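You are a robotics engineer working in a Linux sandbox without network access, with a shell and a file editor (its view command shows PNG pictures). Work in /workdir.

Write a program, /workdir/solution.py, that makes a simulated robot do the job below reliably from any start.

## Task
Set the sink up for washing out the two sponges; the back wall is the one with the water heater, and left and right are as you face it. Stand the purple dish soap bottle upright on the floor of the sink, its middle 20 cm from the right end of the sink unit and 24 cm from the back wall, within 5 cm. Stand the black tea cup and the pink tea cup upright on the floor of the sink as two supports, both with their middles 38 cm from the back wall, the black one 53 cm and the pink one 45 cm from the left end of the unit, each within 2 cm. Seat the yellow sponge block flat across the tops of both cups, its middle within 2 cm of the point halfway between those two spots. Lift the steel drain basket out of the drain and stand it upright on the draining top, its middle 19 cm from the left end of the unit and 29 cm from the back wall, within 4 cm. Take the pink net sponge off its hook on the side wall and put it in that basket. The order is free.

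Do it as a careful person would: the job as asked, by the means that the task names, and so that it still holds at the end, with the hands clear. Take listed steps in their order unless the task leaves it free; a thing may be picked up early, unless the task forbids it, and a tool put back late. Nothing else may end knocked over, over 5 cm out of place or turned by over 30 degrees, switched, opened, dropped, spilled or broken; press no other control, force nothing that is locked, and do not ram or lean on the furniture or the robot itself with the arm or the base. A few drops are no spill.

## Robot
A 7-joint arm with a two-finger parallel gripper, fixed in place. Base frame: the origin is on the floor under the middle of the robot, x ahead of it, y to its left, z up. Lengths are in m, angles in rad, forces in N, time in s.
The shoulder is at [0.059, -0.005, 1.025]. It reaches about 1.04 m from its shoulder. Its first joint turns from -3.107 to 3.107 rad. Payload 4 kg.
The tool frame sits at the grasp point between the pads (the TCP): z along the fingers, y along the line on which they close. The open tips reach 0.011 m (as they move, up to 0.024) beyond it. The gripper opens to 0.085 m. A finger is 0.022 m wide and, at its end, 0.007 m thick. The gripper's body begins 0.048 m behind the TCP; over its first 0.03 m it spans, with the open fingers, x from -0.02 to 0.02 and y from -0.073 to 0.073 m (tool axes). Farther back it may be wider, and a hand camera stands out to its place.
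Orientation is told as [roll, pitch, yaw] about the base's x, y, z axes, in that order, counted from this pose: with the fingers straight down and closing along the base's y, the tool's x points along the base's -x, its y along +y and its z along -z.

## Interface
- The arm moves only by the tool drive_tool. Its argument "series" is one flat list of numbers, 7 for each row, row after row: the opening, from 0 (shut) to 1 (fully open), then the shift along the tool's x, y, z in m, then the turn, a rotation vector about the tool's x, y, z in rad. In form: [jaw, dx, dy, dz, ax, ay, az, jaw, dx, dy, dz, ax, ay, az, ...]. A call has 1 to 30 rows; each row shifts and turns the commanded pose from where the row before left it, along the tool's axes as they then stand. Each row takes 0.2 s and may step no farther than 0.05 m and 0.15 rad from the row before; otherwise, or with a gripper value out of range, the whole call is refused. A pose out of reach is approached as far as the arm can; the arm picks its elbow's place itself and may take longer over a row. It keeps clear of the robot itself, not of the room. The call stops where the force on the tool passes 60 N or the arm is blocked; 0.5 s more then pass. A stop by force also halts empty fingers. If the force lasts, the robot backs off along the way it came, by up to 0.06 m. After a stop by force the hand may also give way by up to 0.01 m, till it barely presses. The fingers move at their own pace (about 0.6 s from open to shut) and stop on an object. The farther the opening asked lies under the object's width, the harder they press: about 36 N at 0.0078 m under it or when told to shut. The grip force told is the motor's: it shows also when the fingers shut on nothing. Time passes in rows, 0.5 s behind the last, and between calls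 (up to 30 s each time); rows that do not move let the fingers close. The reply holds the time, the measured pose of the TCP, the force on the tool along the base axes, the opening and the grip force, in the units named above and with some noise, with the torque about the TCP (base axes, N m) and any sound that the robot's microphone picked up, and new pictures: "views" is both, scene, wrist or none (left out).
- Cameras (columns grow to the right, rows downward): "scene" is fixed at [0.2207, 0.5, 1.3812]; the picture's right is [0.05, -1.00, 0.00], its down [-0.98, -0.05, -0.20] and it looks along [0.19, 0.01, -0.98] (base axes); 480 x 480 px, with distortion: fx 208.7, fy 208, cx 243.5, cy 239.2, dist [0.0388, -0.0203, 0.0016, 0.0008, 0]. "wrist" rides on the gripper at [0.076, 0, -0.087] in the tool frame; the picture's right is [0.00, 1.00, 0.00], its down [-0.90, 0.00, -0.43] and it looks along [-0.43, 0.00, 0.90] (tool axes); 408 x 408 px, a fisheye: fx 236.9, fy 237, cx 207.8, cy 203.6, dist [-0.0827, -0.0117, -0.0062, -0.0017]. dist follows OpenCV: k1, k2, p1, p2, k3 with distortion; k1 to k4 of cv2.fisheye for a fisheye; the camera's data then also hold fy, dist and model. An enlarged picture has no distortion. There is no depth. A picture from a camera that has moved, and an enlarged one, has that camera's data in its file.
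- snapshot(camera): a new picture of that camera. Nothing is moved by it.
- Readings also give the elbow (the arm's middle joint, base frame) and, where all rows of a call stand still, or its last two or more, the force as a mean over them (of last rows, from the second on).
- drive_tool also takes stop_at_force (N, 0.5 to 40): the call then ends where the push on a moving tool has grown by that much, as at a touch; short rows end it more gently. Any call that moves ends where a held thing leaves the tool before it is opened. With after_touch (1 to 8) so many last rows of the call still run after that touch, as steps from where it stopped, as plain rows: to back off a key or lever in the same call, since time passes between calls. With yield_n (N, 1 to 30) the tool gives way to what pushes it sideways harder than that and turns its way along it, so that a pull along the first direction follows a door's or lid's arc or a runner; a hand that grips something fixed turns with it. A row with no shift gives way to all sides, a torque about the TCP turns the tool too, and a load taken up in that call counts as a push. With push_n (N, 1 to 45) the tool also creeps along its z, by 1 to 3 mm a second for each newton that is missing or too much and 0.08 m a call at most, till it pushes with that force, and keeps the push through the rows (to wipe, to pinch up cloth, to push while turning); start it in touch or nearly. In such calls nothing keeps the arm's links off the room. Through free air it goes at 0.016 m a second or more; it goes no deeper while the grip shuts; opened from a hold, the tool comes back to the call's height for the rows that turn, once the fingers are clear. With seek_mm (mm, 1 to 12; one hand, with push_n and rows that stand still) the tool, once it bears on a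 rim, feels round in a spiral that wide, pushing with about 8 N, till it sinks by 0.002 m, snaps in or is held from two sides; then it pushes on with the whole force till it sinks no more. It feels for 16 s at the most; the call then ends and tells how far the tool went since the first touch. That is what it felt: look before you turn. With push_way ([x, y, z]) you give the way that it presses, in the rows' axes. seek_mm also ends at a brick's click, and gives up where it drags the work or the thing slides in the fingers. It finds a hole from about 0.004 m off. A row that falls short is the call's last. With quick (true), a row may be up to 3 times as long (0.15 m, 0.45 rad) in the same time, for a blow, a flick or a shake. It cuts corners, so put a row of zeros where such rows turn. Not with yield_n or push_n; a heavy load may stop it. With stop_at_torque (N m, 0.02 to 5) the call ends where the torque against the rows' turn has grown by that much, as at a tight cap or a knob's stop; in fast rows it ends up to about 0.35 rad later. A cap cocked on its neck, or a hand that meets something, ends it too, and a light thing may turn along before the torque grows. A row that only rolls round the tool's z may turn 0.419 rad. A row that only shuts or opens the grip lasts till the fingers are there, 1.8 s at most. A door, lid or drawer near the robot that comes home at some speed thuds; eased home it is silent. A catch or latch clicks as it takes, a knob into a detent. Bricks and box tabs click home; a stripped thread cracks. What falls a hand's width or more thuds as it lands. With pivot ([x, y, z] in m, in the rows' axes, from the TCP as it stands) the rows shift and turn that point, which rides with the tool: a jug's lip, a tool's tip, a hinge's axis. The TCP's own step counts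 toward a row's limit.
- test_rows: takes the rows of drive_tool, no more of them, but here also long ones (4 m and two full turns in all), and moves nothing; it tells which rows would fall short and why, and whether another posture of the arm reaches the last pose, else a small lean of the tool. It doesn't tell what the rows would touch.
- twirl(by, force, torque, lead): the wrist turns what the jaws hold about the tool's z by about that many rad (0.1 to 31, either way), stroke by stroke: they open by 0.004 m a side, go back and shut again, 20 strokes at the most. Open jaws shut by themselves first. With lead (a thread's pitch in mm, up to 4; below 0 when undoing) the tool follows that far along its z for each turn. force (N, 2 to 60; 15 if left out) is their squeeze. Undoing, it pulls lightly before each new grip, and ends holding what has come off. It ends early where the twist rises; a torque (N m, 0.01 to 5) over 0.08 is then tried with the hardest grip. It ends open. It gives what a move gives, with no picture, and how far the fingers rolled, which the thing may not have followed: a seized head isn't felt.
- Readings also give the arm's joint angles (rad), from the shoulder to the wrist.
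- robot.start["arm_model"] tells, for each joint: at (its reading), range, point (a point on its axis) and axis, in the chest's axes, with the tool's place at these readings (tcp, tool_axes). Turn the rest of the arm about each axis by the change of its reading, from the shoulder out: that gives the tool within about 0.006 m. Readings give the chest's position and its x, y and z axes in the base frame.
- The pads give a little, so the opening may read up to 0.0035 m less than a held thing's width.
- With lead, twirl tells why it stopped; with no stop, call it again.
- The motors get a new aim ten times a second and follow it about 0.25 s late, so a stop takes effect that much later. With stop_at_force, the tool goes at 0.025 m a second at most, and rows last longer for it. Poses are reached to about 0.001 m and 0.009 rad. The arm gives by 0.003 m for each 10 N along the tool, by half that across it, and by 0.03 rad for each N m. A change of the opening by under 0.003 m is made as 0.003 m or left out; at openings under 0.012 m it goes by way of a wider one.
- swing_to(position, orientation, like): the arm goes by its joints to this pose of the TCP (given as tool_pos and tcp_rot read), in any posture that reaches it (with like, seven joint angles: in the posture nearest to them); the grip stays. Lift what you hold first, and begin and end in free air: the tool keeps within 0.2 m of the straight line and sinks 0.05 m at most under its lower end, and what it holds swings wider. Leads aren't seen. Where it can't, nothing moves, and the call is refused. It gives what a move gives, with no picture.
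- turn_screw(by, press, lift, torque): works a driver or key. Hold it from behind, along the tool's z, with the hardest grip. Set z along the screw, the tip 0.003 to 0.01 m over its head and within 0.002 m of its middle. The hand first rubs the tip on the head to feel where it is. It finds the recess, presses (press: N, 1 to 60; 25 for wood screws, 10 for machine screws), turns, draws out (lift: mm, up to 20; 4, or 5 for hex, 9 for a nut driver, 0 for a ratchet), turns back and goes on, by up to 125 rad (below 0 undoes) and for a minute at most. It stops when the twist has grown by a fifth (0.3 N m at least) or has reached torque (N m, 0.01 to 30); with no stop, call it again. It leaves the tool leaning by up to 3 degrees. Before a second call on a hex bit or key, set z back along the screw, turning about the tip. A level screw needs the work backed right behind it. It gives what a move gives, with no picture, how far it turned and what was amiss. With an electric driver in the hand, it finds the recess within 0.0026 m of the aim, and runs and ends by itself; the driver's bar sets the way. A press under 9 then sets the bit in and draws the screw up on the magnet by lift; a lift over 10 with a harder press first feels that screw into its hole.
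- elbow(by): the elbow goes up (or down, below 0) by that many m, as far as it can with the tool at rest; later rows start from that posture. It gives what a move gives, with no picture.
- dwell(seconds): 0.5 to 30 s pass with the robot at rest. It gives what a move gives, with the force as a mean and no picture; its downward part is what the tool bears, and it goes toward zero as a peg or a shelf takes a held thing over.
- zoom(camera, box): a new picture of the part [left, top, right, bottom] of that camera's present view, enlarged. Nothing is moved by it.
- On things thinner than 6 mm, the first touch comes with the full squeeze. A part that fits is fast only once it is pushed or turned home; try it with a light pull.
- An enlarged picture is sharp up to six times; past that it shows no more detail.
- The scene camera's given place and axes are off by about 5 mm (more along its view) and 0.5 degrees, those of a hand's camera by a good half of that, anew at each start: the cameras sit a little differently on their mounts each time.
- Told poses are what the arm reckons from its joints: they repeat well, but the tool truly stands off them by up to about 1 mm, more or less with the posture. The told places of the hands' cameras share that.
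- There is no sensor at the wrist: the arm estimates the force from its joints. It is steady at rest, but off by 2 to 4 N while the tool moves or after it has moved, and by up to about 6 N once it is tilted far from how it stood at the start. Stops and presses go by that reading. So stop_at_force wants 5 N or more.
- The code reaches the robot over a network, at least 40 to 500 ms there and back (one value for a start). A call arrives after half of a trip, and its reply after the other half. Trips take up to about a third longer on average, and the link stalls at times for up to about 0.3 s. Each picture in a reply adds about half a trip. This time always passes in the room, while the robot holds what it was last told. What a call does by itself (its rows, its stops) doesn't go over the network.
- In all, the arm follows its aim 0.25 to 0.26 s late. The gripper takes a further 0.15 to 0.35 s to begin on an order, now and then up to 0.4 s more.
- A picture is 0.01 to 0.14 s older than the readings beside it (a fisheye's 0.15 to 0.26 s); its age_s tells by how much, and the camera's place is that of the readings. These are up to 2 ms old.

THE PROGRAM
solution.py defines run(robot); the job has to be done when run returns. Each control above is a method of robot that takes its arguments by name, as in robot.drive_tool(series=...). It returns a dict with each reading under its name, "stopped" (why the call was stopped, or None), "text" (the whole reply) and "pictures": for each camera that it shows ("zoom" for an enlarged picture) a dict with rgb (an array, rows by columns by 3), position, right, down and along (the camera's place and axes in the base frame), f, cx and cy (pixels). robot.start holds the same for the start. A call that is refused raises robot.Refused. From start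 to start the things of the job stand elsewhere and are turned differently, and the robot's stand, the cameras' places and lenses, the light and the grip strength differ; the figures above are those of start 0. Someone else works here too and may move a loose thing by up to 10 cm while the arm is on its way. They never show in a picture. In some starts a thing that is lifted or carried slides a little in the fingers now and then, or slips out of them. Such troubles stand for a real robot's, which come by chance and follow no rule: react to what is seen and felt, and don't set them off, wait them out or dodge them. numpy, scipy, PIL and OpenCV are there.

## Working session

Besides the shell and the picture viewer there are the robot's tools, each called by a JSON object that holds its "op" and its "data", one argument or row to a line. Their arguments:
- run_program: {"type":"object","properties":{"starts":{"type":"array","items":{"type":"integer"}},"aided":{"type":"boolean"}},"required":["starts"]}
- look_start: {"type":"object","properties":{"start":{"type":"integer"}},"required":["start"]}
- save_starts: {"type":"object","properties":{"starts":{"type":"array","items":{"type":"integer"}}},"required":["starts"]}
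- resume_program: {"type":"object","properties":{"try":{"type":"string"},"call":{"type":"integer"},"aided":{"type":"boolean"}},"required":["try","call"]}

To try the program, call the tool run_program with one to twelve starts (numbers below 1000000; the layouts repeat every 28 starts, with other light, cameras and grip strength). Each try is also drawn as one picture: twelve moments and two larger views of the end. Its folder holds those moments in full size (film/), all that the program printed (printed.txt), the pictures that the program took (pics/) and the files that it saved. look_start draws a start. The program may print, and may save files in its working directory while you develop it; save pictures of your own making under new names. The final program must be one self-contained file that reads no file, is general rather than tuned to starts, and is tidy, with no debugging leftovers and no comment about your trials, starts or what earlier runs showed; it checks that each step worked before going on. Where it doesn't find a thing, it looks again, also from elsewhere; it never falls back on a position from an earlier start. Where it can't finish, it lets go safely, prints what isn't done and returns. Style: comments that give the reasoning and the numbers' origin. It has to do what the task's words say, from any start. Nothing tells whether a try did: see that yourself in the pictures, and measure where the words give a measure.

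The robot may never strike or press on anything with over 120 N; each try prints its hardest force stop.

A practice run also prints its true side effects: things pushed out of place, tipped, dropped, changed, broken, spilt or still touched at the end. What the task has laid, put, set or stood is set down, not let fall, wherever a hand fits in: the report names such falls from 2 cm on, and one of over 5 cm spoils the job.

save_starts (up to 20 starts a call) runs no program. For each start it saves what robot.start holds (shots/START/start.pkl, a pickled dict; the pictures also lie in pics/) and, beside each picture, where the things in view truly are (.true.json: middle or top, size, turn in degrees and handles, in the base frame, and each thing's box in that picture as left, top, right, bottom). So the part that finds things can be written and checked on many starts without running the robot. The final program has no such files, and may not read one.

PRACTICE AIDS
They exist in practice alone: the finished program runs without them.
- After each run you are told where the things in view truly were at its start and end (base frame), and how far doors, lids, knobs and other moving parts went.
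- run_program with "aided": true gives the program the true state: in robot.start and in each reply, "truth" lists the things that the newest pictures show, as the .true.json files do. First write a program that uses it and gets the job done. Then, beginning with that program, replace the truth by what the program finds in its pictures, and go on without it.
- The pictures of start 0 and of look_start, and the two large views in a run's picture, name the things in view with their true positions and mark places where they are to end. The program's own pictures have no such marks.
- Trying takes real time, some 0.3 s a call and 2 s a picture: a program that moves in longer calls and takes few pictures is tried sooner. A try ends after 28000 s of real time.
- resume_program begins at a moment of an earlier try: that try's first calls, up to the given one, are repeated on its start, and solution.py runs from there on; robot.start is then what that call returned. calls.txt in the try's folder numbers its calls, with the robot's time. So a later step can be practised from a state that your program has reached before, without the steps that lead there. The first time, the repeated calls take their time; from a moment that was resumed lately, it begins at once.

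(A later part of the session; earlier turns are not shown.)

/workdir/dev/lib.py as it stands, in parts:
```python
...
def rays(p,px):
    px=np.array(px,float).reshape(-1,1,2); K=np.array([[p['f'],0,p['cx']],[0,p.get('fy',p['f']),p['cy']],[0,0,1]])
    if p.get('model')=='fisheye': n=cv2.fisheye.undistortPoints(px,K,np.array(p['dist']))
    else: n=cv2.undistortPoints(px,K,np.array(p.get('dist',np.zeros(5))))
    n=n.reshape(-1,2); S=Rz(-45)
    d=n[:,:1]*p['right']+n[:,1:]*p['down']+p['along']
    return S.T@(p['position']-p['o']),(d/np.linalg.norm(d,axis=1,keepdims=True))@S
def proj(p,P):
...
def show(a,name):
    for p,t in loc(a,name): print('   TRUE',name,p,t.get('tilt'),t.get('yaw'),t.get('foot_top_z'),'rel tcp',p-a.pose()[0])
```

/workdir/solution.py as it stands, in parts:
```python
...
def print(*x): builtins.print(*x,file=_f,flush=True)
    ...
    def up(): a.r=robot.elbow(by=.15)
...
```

```bash
mkdir -p /workdir/src; cd /workdir; cat > src/a_head.py <<'E'
"""Sets the sink up for washing out the two sponges.

The program first finds the sink unit in its pictures and from then on works in the unit's frame:
the origin is on the room's floor under the middle of the bowl, x runs to the right, y towards
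the back wall and z up. Lengths are in m and angles in degrees, except where the robot wants rad.

Each thing is looked for, looked at again from close by and between the open fingers, gripped,
checked in the hand, carried low, set down by touch and looked at once more. Whatever is then
not as the task asks is taken up again.
"""
from dataclasses import dataclass, field

import cv2
import numpy as np
from scipy import ndimage, optimize
from scipy.spatial.transform import Rotation

# ------------------------------------------------------------------------------------------------
# The sink unit and the task. The unit's dimensions were triangulated from hand-camera pictures.
# ------------------------------------------------------------------------------------------------
TOP_Z, FLOOR_Z = 0.80, 0.64                     # draining top and floor of the bowl
LEFT_END, RIGHT_END, BACK_WALL, FRONT_EDGE = -0.635, 0.354, 0.309, -0.243
BOWL_HALF, BOWL_CORNER = np.array([0.299, 0.203]), 0.108    # the rim, a rounded rectangle
DRAIN, DRAIN_RADIUS, FLANGE_RADIUS = np.array([0.002, 0.048]), 0.066, 0.085
DRAIN_SEAT_Z = 0.549                            # the basket's foot while it hangs in the drain
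UP = np.array([0.0, 0.0, 1.0])


def turn(axis, degrees):
    return Rotation.from_rotvec(np.radians(degrees) * np.asarray(axis, float)).as_matrix()


def heading(degrees):
    """The level unit vector(s) at that angle from x."""
    a = np.radians(degrees)
    return np.stack([np.cos(a), np.sin(a), np.zeros_like(a)], -1)


def bearing(vector):
    return float(np.degrees(np.arctan2(vector[1], vector[0])))


def norm(vectors):
    return np.linalg.norm(vectors, axis=-1)


def inside_bowl(points):
    """How far inside the bowl's rim the points lie, seen from above (below 0: outside)."""
    q = np.abs(points[..., :2]) - (BOWL_HALF - BOWL_CORNER)
    return BOWL_CORNER - norm(np.maximum(q, 0)) - np.minimum(q.max(-1), 0)


def ground_z(points):
    return np.where(inside_bowl(points) > 0, FLOOR_Z, TOP_Z)

E
cat > src/b_view.py <<'E'

# ------------------------------------------------------------------------------------------------
# Pictures
# ------------------------------------------------------------------------------------------------
class View:
    """A picture with its camera placed in a working frame (origin and axes in the base frame)."""

    def __init__(self, picture, origin, axes, gap=None):
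        """gap is the gripper's opening if the picture is the hand camera's, else None."""
        self.picture, self.gap = picture, gap
        self.position = (np.asarray(picture["position"]) - origin) @ axes
        self.axes = np.array([picture[k] for k in ("right", "down", "along")]) @ axes
        self.focal = np.array([picture["f"], picture.get("fy", picture["f"])])
        self.centre = np.array([picture["cx"], picture["cy"]])
        self.fisheye = picture.get("model") == "fisheye"
        self.dist = np.array(picture.get("dist", np.zeros(5)), float)
        rgb = cv2.GaussianBlur(picture["rgb"].astype(np.float32), (0, 0), 0.7)
        self.clear = self._clear_pixels(rgb.shape[:2])
        # Logarithms make edges and colours independent of brightness; the 10 tames dark grain.
        self.log = np.log(rgb + 10)
        # Steel and tiles are grey and fill most of any picture, so the median is the colour cast.
        chroma = self.log[..., [0, 2]] - self.log[..., [1]]
        self.red, self.blue = np.moveaxis(chroma - np.median(chroma[self.clear], 0), -1, 0)
        self.light = self.log.mean(-1) - np.median(self.log.mean(-1)[self.clear])

    def _clear_pixels(self, shape):
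        """The pixels that show the room: inside the lens's circle and not on the gripper."""
        clear = np.ones(shape, np.uint8)
        if self.fisheye:
            rows, cols = np.indices(shape)
            clear[np.hypot(cols - self.centre[0], rows - self.centre[1]) > 222] = 0
            # One half of the gripper's outline in this camera, with a margin for the camera's
            # mounting; the finger moves 1930 px for each metre that it closes.
            x = 1930 * self.gap / 2
            half = [(0, 334), (x - 32, 334), (x - 10, 280), (x - 10, 226), (x + 26, 226),
                    (x + 56, 274), (205, 274), (205, 408), (0, 408)]
            for side in (-1, 1):
                outline = [(self.centre[0] + side * max(a, 0), b) for a, b in half]
                cv2.fillPoly(clear, [np.int32(outline)], 0)
        return clear.astype(bool)

    def project(self, points):
        """Pixels (column, row) of points; far off the picture for those outside the lens's field."""
        x, y, z = np.moveaxis((points - self.position) @ self.axes.T, -1, 0)
        r = np.hypot(x, y) + 1e-9
        angle, k = np.arctan2(r, z), self.dist
        if self.fisheye:
            t = np.minimum(angle, 1.25)
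            scale = t * np.polyval([*k[::-1], 1], t * t) / r
            flat = np.stack([x * scale, y * scale], -1)
        else:
            s = np.tan(np.minimum(angle, 1.05))
            a, b = x * s / r, y * s / r
            scale = np.polyval([k[4], k[1], k[0], 1], s * s)
            flat = np.stack([a * scale + 2 * k[2] * a * b + k[3] * (s * s + 2 * a * a),
                             b * scale + 2 * k[3] * a * b + k[2] * (s * s + 2 * b * b)], -1)
        return flat * self.focal + self.centre

    def sample(self, image, points):
        """The image's values where the points (rows by columns by 3) show; 0 off the picture."""
        pixels = self.project(points).astype(np.float32)
        return cv2.remap(image.astype(np.float32), pixels, None, cv2.INTER_LINEAR)


def plane_grid(middle, half, step):
    """A level grid of points around middle: rows run along y, columns along x."""
    nx, ny = np.round(np.broadcast_to(half, 2) / step).astype(int)
    x, y = np.meshgrid(np.arange(-nx, nx + 1) * step, np.arange(-ny, ny + 1) * step)
    return np.stack([x, y, 0 * x], -1) + middle


def edge_field(view, grid, blur=1.0):
    """The picture's edges, laid onto a level grid, and where the grid is in view.

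    An edge is a complex number with twice its normal's angle, so that light-to-dark and
    dark-to-light count alike: on steel either may show. Its size saturates at 1, so that one
    highlight cannot outvote a whole faint outline.
    """
    seen = cv2.erode(np.uint8(view.sample(view.clear, grid) > 0.99), np.ones((5, 5), np.uint8))
    flat = cv2.GaussianBlur(view.sample(view.log, grid), (0, 0), blur)
    gy, gx = np.gradient(flat, axis=(0, 1))
    power = (gx * gx + gy * gy).mean(-1)
    faint = 2 * np.median(power[seen > 0]) + 1e-4 if seen.any() else 1
    return ((gx + 1j * gy) ** 2).mean(-1) / (power + faint) * seen, seen.astype(np.float32)


def circle(radius, middle=(0, 0), count=72):
    """Points on a circle and the angles of its normals there."""
    angles = np.arange(count) * 360 / count
    return heading(angles)[:, :2] * radius + middle, angles


def outline_votes(edges, seen, outline, step):
    """For each grid point: the sum of edges along the outline laid there, and its share in view."""
    points, normals = outline
    reach = int(np.abs(points).max() / step) + 2
    cells = tuple(np.round(points[:, ::-1] / step).astype(int).T + reach)
    result = []
    for image, weights in ((edges.real, np.cos(np.radians(2 * normals))),
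                           (edges.imag, np.sin(np.radians(2 * normals))), (seen, 1)):
        kernel = np.zeros((2 * reach + 1,) * 2, np.float32)
        np.add.at(kernel, cells, weights / len(points))
        result.append(cv2.filter2D(np.float32(image), -1, kernel, borderType=cv2.BORDER_CONSTANT))
    return result[0] + result[1], result[2]


def outline_match(edges, grid, points, normals):
    """The mean agreement (1 at best) of edges with one outline, between the grid's points too."""
    step = grid[0, 1, 0] - grid[0, 0, 0]
    cells = np.moveaxis((points - grid[0, 0, :2]) / step, -1, 0)[::-1]
    found = ndimage.map_coordinates(edges, cells, order=1)
    return (found * np.exp(-2j * np.radians(normals))).real.mean(-1)


def climb(score, start, steps, halvings=4):
    """Pattern search for the highest score near start. Gives the place and the score."""
    best, steps = np.array(start, float), np.diag(np.array(steps, float))
    value = score(best)
    for _ in range(halvings + 1):
        for _ in range(12):
            before = value
            for step in (*steps, *-steps):
                trial = score(best + step)
                if trial > value:
                    best, value = best + step, trial
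            if value == before:
                break
        steps = steps / 2
    return best, value


# ------------------------------------------------------------------------------------------------
# Finding the sink unit
# ------------------------------------------------------------------------------------------------
def sink_outlines(yaw):
    """Outlines of the unit turned by yaw: the bowl's rim with the front edge, and the drain."""
    straight = BOWL_HALF - BOWL_CORNER
    arcs, normals = circle(BOWL_CORNER, count=68)
    points, normals = [arcs + np.sign(arcs) * straight], [normals]
    along, across = (np.arange(-h, h, 0.01) for h in straight)
    for y, xs in ((BOWL_HALF[1], along), (-BOWL_HALF[1], along),
                  (FRONT_EDGE, np.arange(LEFT_END, RIGHT_END, 0.015))):
        points.append(np.column_stack([xs, 0 * xs + y]))
        normals.append(0 * xs + 90)
    for x in (BOWL_HALF[0], -BOWL_HALF[0]):
        points.append(np.column_stack([0 * across + x, across]))
        normals.append(0 * across)
    spin = turn(UP, yaw)[:2, :2]
    return [(p @ spin.T, n + yaw) for p, n in ((np.vstack(points), np.hstack(normals)),
                                               circle(FLANGE_RADIUS, DRAIN))]


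def find_sink(views):
    """The unit's (x, y, yaw) in the base frame, and how well the pictures bear it out (0 to 1)."""
    def fields(middle, half, step):
        grids = [plane_grid([*middle, z], half, step) for z in (TOP_Z, FLOOR_Z)]
        sums = [[sum(part) for part in zip(*(edge_field(v, g) for v in views))] for g in grids]
        return grids, sums

    weights = (0.7, 0.3)    # the rim is the longer outline; the drain tells front from back
    step = 0.008
    grids, sums = fields((0, 0), 1.3, step)     # all that the arm can reach, and the unit around it
    best = (-np.inf, None)
    for yaw in range(0, 360, 2):
        votes = sum(w * outline_votes(*s, outline, step)[0]
                    for w, s, outline in zip(weights, sums, sink_outlines(yaw)))
        # The robot stands before the front edge.
        votes[grids[0] @ heading(yaw + 90) < -FRONT_EDGE] = 0
        cell = np.unravel_index(votes.argmax(), votes.shape)
        best = max(best, (votes[cell], (*grids[0][cell][:2], yaw)), key=lambda b: b[0])
    pose = best[1]

    def score(p):
        return sum(w * outline_match(edges, grid, points + p[:2], normals)
                   for w, (edges, _), grid, (points, normals)
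                   in zip(weights, sums, grids, sink_outlines(p[2]))) / len(views)

    for step in (0.004, 0.002):
        grids, sums = fields(pose[:2], 0.7, step)
        pose, value = climb(score, pose, [step, step, 200 * step])
    return pose, value

E
cat > dev/data.py <<'E'
import pickle,json,glob,numpy as np,time
from PIL import Image
np.set_printoptions(precision=4,suppress=True,linewidth=200)
for _f in sorted(glob.glob('/workdir/src/[a-z]_*.py')): exec(compile(open(_f).read(),_f,'exec'))
S45=turn(UP,-45)
def start(s):
    st=pickle.load(open(f'/workdir/shots/{s}/start.pkl','rb'))
    T=[]
    for c in('scene','wrist'):
        for t in json.load(open(f'/workdir/shots/{s}/pics/000_{c}.true.json'))['things']:
            if not any(t['name']==u['name'] and t.get('centre')==u.get('centre') for u in T): T.append(t)
    o=[t for t in T if t['name']=='sink bowl'][0]['top']
    return st,T,np.array([o[0],o[1],0.])
def sheet(ims,c=4,name='/workdir/dev/m.png',n=None):
    n=n or ims[0].shape[1]; h=int(n*ims[0].shape[0]/ims[0].shape[1])
    M=Image.new('RGB',(c*n,((len(ims)+c-1)//c)*h))
    for i,im in enumerate(ims): M.paste(Image.fromarray(np.uint8(im)).convert('RGB').resize((n,h),Image.LANCZOS),(i%c*n,i//c*h))
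    M.save(name)
E
cat > dev/t_sink.py <<'E'
exec(open('/workdir/dev/data.py').read())
for s in range(28):
    st,T,o=start(s); t=time.time()
    V=[View(st['pictures']['wrist'],np.zeros(3),np.eye(3),.085),View(st['pictures']['scene'],np.zeros(3),np.eye(3))]
    out=[]
    for vs in (V,V[:1]):
        p,v=find_sink(vs); out.append('%6.1f %6.1f %6.2f  %.2f'%(*(1000*(S45.T@[p[0]-o[0],p[1]-o[1],0]))[:2],p[2]-315,v))
    print(s,*out,'%.1f'%(time.time()-t),sep=' | ')
E
python3 dev/t_sink.py
```

```text
0 |   -2.9   -3.6   0.15  0.66 |   -1.9   -6.7   1.15  0.56 | 10.9
1 |    1.0  -11.8  -0.05  0.53 |    1.0    3.6   0.20  0.64 | 11.0
2 |    1.1    2.9   0.23  0.68 |    6.1   -1.9   1.35  0.57 | 10.9
3 |   -5.1    3.9  -1.25  0.49 |    1.5   -3.6  -1.00  0.52 | 10.9
4 |   -1.6    8.8   0.07  0.54 |   -0.1   -5.0  -0.15  0.59 | 10.5
5 |    1.4    0.4  -0.80  0.61 |   -0.4   -1.5  -0.50  0.63 | 10.4
6 |    0.8   -4.5  -0.32  0.65 |   -2.6   -4.7  -0.20  0.49 | 11.1
7 |    1.6    3.7   0.72  0.59 |   -3.7   -3.9  -0.95  0.43 | 10.7
8 |    1.1    3.0  -0.90  0.33 |    0.9    3.2  -0.93  0.51 | 10.8
9 |   -1.9    2.2  -0.02  0.54 |    1.6   -3.5  -1.40  0.31 | 10.8
10 |   -2.6   -9.3  -0.17  0.69 |   -1.7   -8.8  -0.38  0.59 | 10.4
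11 |   -1.3   -5.7  -0.67  0.69 |   -4.0  -11.9  -3.05  0.56 | 9.9
12 |   -6.2   -2.7  -0.25  0.59 |    1.9    3.5   0.50  0.40 | 10.8
13 |   -3.7    1.1   0.48  0.69 |    8.0   -4.2   0.88  0.64 | 10.9
14 |  -11.0   -6.5  -0.80  0.47 |    3.4   -6.5  -1.28  0.32 | 10.9
15 |    0.1   -2.0  -0.40  0.68 |    7.0    3.1   0.18  0.65 | 10.7
16 | -449.4 -519.2 -270.75  0.13 |   -2.7   -2.9  -0.75  0.42 | 10.6
17 |   -4.8    4.8   0.17  0.59 |   -4.2  -11.7  -3.40  0.47 | 10.5
18 |   -1.8    4.9   0.40  0.61 |   -6.8   -7.0  -0.03  0.55 | 10.3
19 |   -9.2   -0.7  -0.52  0.60 |    3.6   -3.1  -0.08  0.69 | 10.3
20 |    3.6   -6.1   0.40  0.62 |   -1.7   -3.6   1.10  0.48 | 10.6
21 |   -1.9   -8.2  -0.20  0.61 |   -4.6   -7.1  -0.77  0.44 | 10.5
22 |   -3.9   -3.9  -0.75  0.55 |   -6.2  -13.6  -1.15  0.40 | 10.6
23 |   -1.1    3.7  -1.00  0.65 |   -3.6    3.4   0.10  0.58 | 10.2
24 |   -3.6    3.1  -0.15  0.58 |   -2.2    0.1   0.57  0.52 | 10.3
25 |   -4.4  -12.6  -2.90  0.62 |   -4.4  -12.0  -3.10  0.60 | 10.7
26 |   -7.0    2.6   0.55  0.63 |    5.6   -5.0   0.85  0.61 | 11.0
27 |   -3.9   -5.7  -0.50  0.63 |   -0.4   -3.3  -0.53  0.55 | 10.4
```

```bash
cd /workdir; cat > dev/t_ik.py <<'E'
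exec(open('/workdir/dev/data.py').read())
import re
def fk(m,q):
    R=np.eye(3);t=np.zeros(3);P=[];A=[]
    for p,a,q0,x in zip(np.array(m['point']),np.array(m['axis']),m['at'],q):
        a=a/norm(a);P.append(R@p+t);A.append(R@a); r=Rotation.from_rotvec(a*(x-q0)).as_matrix(); t=t+R@(p-r@p); R=R@r
    return R@m['tcp']+t,R@np.array(m['tool_axes']).T,np.array(P),np.array(A)
def sim(m,q,p1,R1,W):
    p0,R0,_,_=fk(m,q); rv=Rotation.from_matrix(R1@R0.T).as_rotvec()
    n=int(max(norm(p1-p0)/.02,norm(rv)/.06))+1
    for s in np.linspace(0,1,n+1)[1:]:
        for _ in range(2):
            p,R,P,A=fk(m,q); e=np.r_[p0+s*(p1-p0)-p,Rotation.from_matrix(Rotation.from_rotvec(s*rv).as_matrix()@R0@R.T).as_rotvec()]
            J=np.vstack([np.cross(A,p-P).T,A.T]); q=q+W@J.T@np.linalg.solve(J@W@J.T+1e-5*np.eye(6),e)
    return q
for s in (1,8):
    m=start(s)[0]['arm_model']
    Q=[np.array(eval(x)) for x in re.findall(r' q (\[.*?\])',open(f'runs/007_start{s}/out.txt').read())]
    for a,b in zip(Q,Q[1:]):
        if abs(b-a).max()>.6:
            q=sim(m,a,*fk(m,b)[:2],np.eye(7)); print(s,a.round(1),b.round(1),'miss %.2f'%abs(q-b).max())
E
python3 dev/t_ik.py
```

```text
1 [ 1.1  0.5  0.1  1.2 -0.   1.5  1.3] [ 1.3  0.3  0.1  1.6 -0.4  0.8  0.7] miss 0.02
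1 [ 1.6  0.7  0.2  1.1 -0.3  0.7  0.3] [ 1.   0.5 -0.1  1.6 -0.5  0.6  0.9] miss 0.03
1 [ 1.   0.5 -0.1  1.6 -0.5  0.6  0.9] [ 1.3  0.3  0.5  1.9 -0.2  0.4  0.1] miss 0.03
1 [ 1.3  0.3  0.5  1.9 -0.2  0.4  0.1] [ 0.4  0.3  0.2  1.8 -0.7  0.6  1. ] miss 0.03
1 [ 1.1  0.6 -0.   1.7 -0.5  0.6  1. ] [ 0.7  0.7 -0.2  1.6 -0.4  0.9  1.6] miss 0.00
1 [ 0.8  0.4 -0.1  1.7 -0.4  0.8  1.2] [ 1.5  0.6 -0.   1.4 -0.2  0.7  0.5] miss 0.00
1 [ 1.5  0.8 -0.   1.3 -0.2  0.6  0.5] [ 0.4  0.7 -0.4  1.5 -0.2  0.9  1.6] miss 0.02
1 [ 0.6  0.6 -0.3  1.6  0.2  0.7  1.7] [ 1.3  0.9 -0.2  0.9  0.2  1.1  1.2] miss 0.01
1 [ 1.3  0.8 -0.2  0.9  0.2  1.2  1.2] [ 0.9  0.4  0.1  1.6 -0.1  1.   0.4] miss 0.01
1 [ 0.9  0.4  0.1  1.6 -0.1  1.   0.4] [ 1.1  0.4  0.6  1.2  0.1  1.4 -1.1] miss 0.01
1 [ 1.5  0.7  0.9  1.5  0.6  1.1 -1.7] [ 1.7  0.3  0.6  2.1  1.4  0.7 -2.2] miss 0.45
1 [ 1.7  0.3  0.6  2.1  1.4  0.7 -2.2] [ 1.7  0.4  0.4  2.1  2.1  0.5 -2.5] miss 0.05
1 [ 1.4  0.5 -0.2  2.   2.3  0.6 -2.6] [ 1.5  0.5  0.6  1.5  2.8 -1.1 -2.1] miss 0.07
1 [ 1.5  0.5  0.6  1.5  2.8 -1.1 -2.1] [ 0.8  0.7  0.5  1.3  2.8 -1.3 -1. ] miss 0.01
8 [ 1.4  0.4  0.   1.8 -0.3  0.5  0.5] [ 0.7  0.2 -0.1  2.  -0.7  0.6  1.3] miss 0.03
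8 [ 0.7  0.2 -0.1  2.  -0.7  0.6  1.3] [ 0.7  0.   0.1  2.2 -0.4  0.3  0.6] miss 0.02
8 [ 0.7  0.   0.1  2.2 -0.4  0.3  0.6] [ 0.   0.3  0.1  1.9 -0.8  0.7  1.4] miss 0.21
8 [ 0.7  0.4 -0.3  2.1 -0.5  0.4  1.2] [ 0.3  0.5 -0.4  1.9 -0.4  0.8  1.8] miss 0.02
8 [ 0.2  0.2 -0.4  2.  -0.4  0.9  1.5] [ 1.1  0.3 -0.4  1.9 -0.1  0.5  0.4] miss 0.01
8 [ 1.2  0.5 -0.3  1.9 -0.   0.4  0.4] [-0.2  0.7 -0.8  1.8  0.1  0.9  1.6] miss 0.01
8 [ 0.   0.5 -0.8  1.9  0.4  0.6  1.7] [ 1.   0.7 -0.5  1.5  0.6  0.8  1. ] miss 0.01
8 [ 1.   0.5 -0.6  1.5  0.5  0.9  1. ] [ 0.3  0.2 -0.3  1.8 -0.   1.   0.5] miss 0.01
8 [ 0.3  0.2 -0.3  1.8 -0.   1.   0.5] [ 0.5  0.2 -0.   1.5  0.3  1.2 -1. ] miss 0.00
8 [ 0.5  0.2 -0.   1.5  0.3  1.2 -1. ] [ 0.6  0.3  0.1  1.4  1.   1.3 -1.5] miss 0.00
8 [ 0.8  0.3  0.1  1.8  1.1  1.2 -2. ] [ 0.9  0.  -0.1  2.4  1.7  0.7 -2.3] miss 0.02
8 [ 1.1  0.4 -0.6  2.5  2.4  0.9 -2.7] [ 0.8  0.2 -0.   1.8  3.1 -1.  -2.1] miss 0.53
8 [ 0.8  0.2 -0.   1.8  3.1 -1.  -2.1] [ 0.5  0.5  0.5  1.5  2.9 -1.2 -0.8] miss 0.42
8 [ 0.5  0.8  0.4  1.7  2.7 -0.8 -0.6] [ 1.1  0.7  0.5  1.9  2.6 -0.6 -1. ] miss 0.00
```

```bash
cd /workdir; cat > dev/t_hand.py <<'E'
exec(open('/workdir/dev/data.py').read())
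def hand_balls(gap):
    y,tip=gap/2,0.024-0.013*(gap/0.085)**2
    side=[(-0.006,y+0.004,tip-0.005,0.005),(0.006,y+0.004,tip-0.005,0.005),(0,y+0.006,tip-0.022,0.010),(0,y+0.012,tip-0.043,0.014),
      (0,0.035+0.44*y,-0.063,0.020),(0,0.043,-0.09,0.021),(0,0.018,-0.07,0.022),(0.056,0.026,-0.158,0.026)]
    mid=[(0.076,0,-0.092,0.023),(0.05,0,-0.112,0.02),(0.06,0,-0.158,0.026),(0,0,-0.115,0.042)]+[(0,0,z,0.047) for z in(-0.16,-0.21,-0.26,-0.31)]
    return np.array(side+[(a,-b,c,r) for a,b,c,r in side]+mid)
ims=[]
for s in(19,13,1,12,15,4,23,2):
    st,T,o=start(s); v=View(st['pictures']['scene'],np.zeros(3),np.eye(3))
    R=Rotation.from_euler('xyz',st['tcp_rot']).as_matrix()@np.diag([-1.,1,-1]); B=hand_balls(.085); C=B[:,:3]@R.T+st['tool_pos']
    K=4;im=cv2.resize((255*(st['pictures']['scene']['rgb']/255)**.7).astype(np.uint8),None,fx=K,fy=K,interpolation=cv2.INTER_CUBIC)
    for c,r in zip(C,B[:,3]):
        d=(c-v.position)/norm(c-v.position); e1=np.cross(d,[1,0,0]);e1/=norm(e1);e2=np.cross(d,e1); a=np.linspace(0,6.3,30)[:,None]
        cv2.polylines(im,[np.int32((v.project(c+r*(np.cos(a)*e1+np.sin(a)*e2))+.5)*K)],True,(0,255,0))
    c=np.clip(np.int32(v.project(st['tool_pos']-R[:,2]*.1)*K),330,1920-330); ims.append(im[c[1]-330:c[1]+330,c[0]-330:c[0]+330])
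L=pickle.load(open('runs/007_start1/log.pkl','rb'))
for t,g in(('survey',.085),('b1',.028),('c1',.064),('k2',.004)):
    p=[x for x in L if x['tag']==t][0]; v=View(p,p['o'],S45,g); im=p['rgb'].copy(); im[~v.clear]=im[~v.clear]//2+np.uint8([0,70,0]); ims.append(im)
sheet(ims,n=440)
E
python3 dev/t_hand.py
```

```text
(no output)
```

View /workdir/dev/m.png

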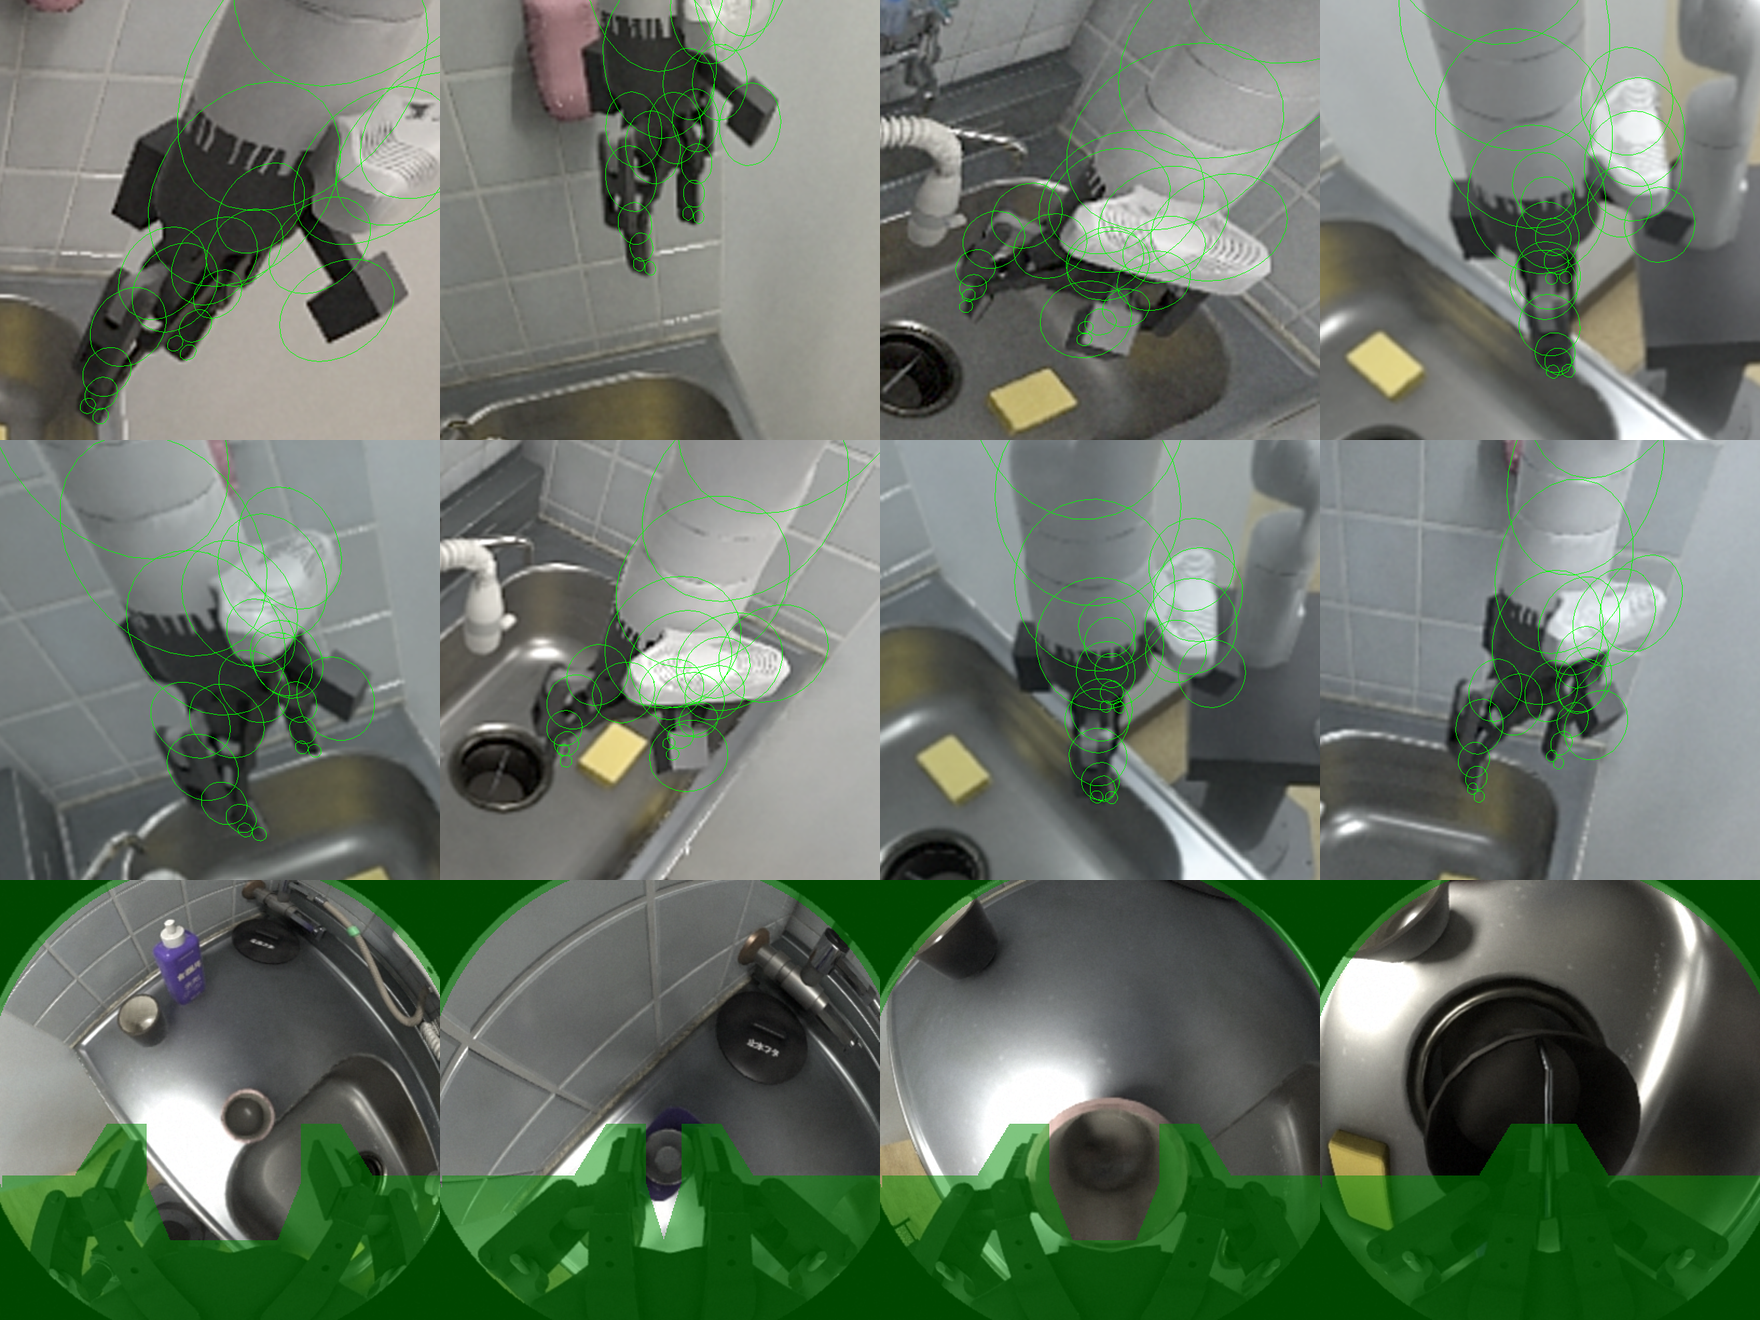

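```bash
cd /workdir; python3 - <<'E'
s=open('src/b_view.py').read()
s=s.replace("""        self.light = self.log.mean(-1) - np.median(self.log.mean(-1)[self.clear])
""","""        self.light = self.log.mean(-1) - np.median(self.log.mean(-1)[self.clear])
        self.edges = edges_of(self.log, self.clear)
""")
s=s.replace('''        return cv2.remap(image.astype(np.float32), pixels, None, cv2.INTER_LINEAR)
''','''        return cv2.remap(image.astype(np.float32), pixels, None, cv2.INTER_LINEAR)

    def at(self, image, points):
        """The image's values at those of the points that are in view."""
        cells = self.project(points).T[::-1]
        seen = ndimage.map_coordinates(self.clear, cells, order=0)
        return ndimage.map_coordinates(image, cells[:, seen], order=1)

    def trace(self, points, tangents):
        """For the points of a curve that are in view: how well an edge runs along it (1 at best)."""
        pixels = self.project(points)
        way = (self.project(points + 0.001 * tangents) - pixels) @ [1, 1j]
        seen = ndimage.map_coordinates(self.clear, pixels.T[::-1], order=0)
        found = ndimage.map_coordinates(self.edges, pixels.T[::-1], order=1)
        return -(found * np.exp(-2j * np.angle(way))).real[seen]
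''')
a=s.index('def edge_field'); b=s.index('def circle')
s=s[:a]+'''def edges_of(log_image, seen):
    """An image's edges as complex numbers with twice the angle of their normal.

    So light-to-dark and dark-to-light count alike: on steel either may show. The size saturates
    at 1, so that one highlight cannot outvote a whole faint outline.
    """
    gy, gx = np.gradient(log_image, axis=(0, 1))
    power = (gx * gx + gy * gy).mean(-1)
    faint = 2 * np.median(power[seen]) + 1e-4 if seen.any() else 1
    return ((gx + 1j * gy) ** 2).mean(-1) / (power + faint) * seen


def edges_on_grid(view, grid):
    """The edges of the picture as laid onto a level grid, and where the grid is in view."""
    seen = ndimage.binary_erosion(view.sample(view.clear, grid) > 0.99, iterations=2)
    return edges_of(cv2.GaussianBlur(view.sample(view.log, grid), (0, 0), 0.9), seen), 1.0 * seen


'''+s[b:]
s=s.replace('edge_field(','edges_on_grid(')
open('src/b_view.py','w').write(s)
E
cat >> dev/data.py <<'E'
def local(t,o):
    c=S45.T@(np.array(t['centre'])-o); return c
def logs(pattern):
    for f in sorted(glob.glob(pattern)):
        yield f.split('/')[-2],pickle.load(open(f,'rb'))
E
cat > dev/t_col.py <<'E'
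exec(open('/workdir/dev/data.py').read())
ims=[]
for (s,tag) in((1,'survey'),(6,'survey'),(3,'b0'),(7,'n0'),(2,'n5'),(4,'s2')):
    L=pickle.load(open(f'runs/007_start{s}/log.pkl','rb')); p=[x for x in L if x['tag']==tag][0]; v=View(p,p['o'],S45,.085)
    def cm(x): return cv2.applyColorMap(np.uint8(np.clip(128+x*160,0,255)),cv2.COLORMAP_TURBO)[...,::-1]
    ims+= [p['rgb'],cm(v.red),cm(v.blue)]
sheet(ims,c=6,n=320)
for name,key in(('dish soap bottle',0),('kitchen sponge',0),('net sponge',0),('tea cup',0)):
    R=[]
    for s in range(28):
        st,T,o=start(s)
        for cam in('wrist','scene'):
            v=View(st['pictures'][cam],o,S45,.085)
            for t in T:
                if t['name']==name:
                    c=local(t,o)
                    if name=='tea cup':
                        if c[0]<-.46: continue
                        c=c+.031*heading(np.arange(0,360,20))+UP*.039
                    else: c=c+np.random.randn(20,3)*.004
                    x=[v.at(im,c) for im in(v.red,v.blue,v.light)]
                    if len(x[0])>10: R.append(np.median(x,1))
    print(name,len(R)); print(np.percentile(R,[10,25,50,75,95],axis=0).T.round(2))
E
python3 dev/t_col.py
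```

```text
dish soap bottle 37
[[ 0.02  0.07  0.17  0.18  0.2 ]
 [ 0.    0.3   0.59  0.64  0.68]
 [-0.26 -0.2  -0.09  0.16  0.61]]
kitchen sponge 46
[[ 0.08  0.09  0.1   0.1   0.11]
 [-0.57 -0.57 -0.55 -0.54 -0.52]
 [ 0.16  0.27  0.34  0.52  0.67]]
net sponge 11
[[ 0.01  0.32  0.32  0.33  0.34]
 [ 0.01  0.08  0.09  0.09  0.1 ]
 [-0.08 -0.04  0.01  0.08  0.39]]
tea cup 41
[[ 0.04  0.05  0.06  0.09  0.11]
 [-0.02 -0.01 -0.    0.    0.01]
 [ 0.04  0.22  0.31  0.56  0.71]]
```

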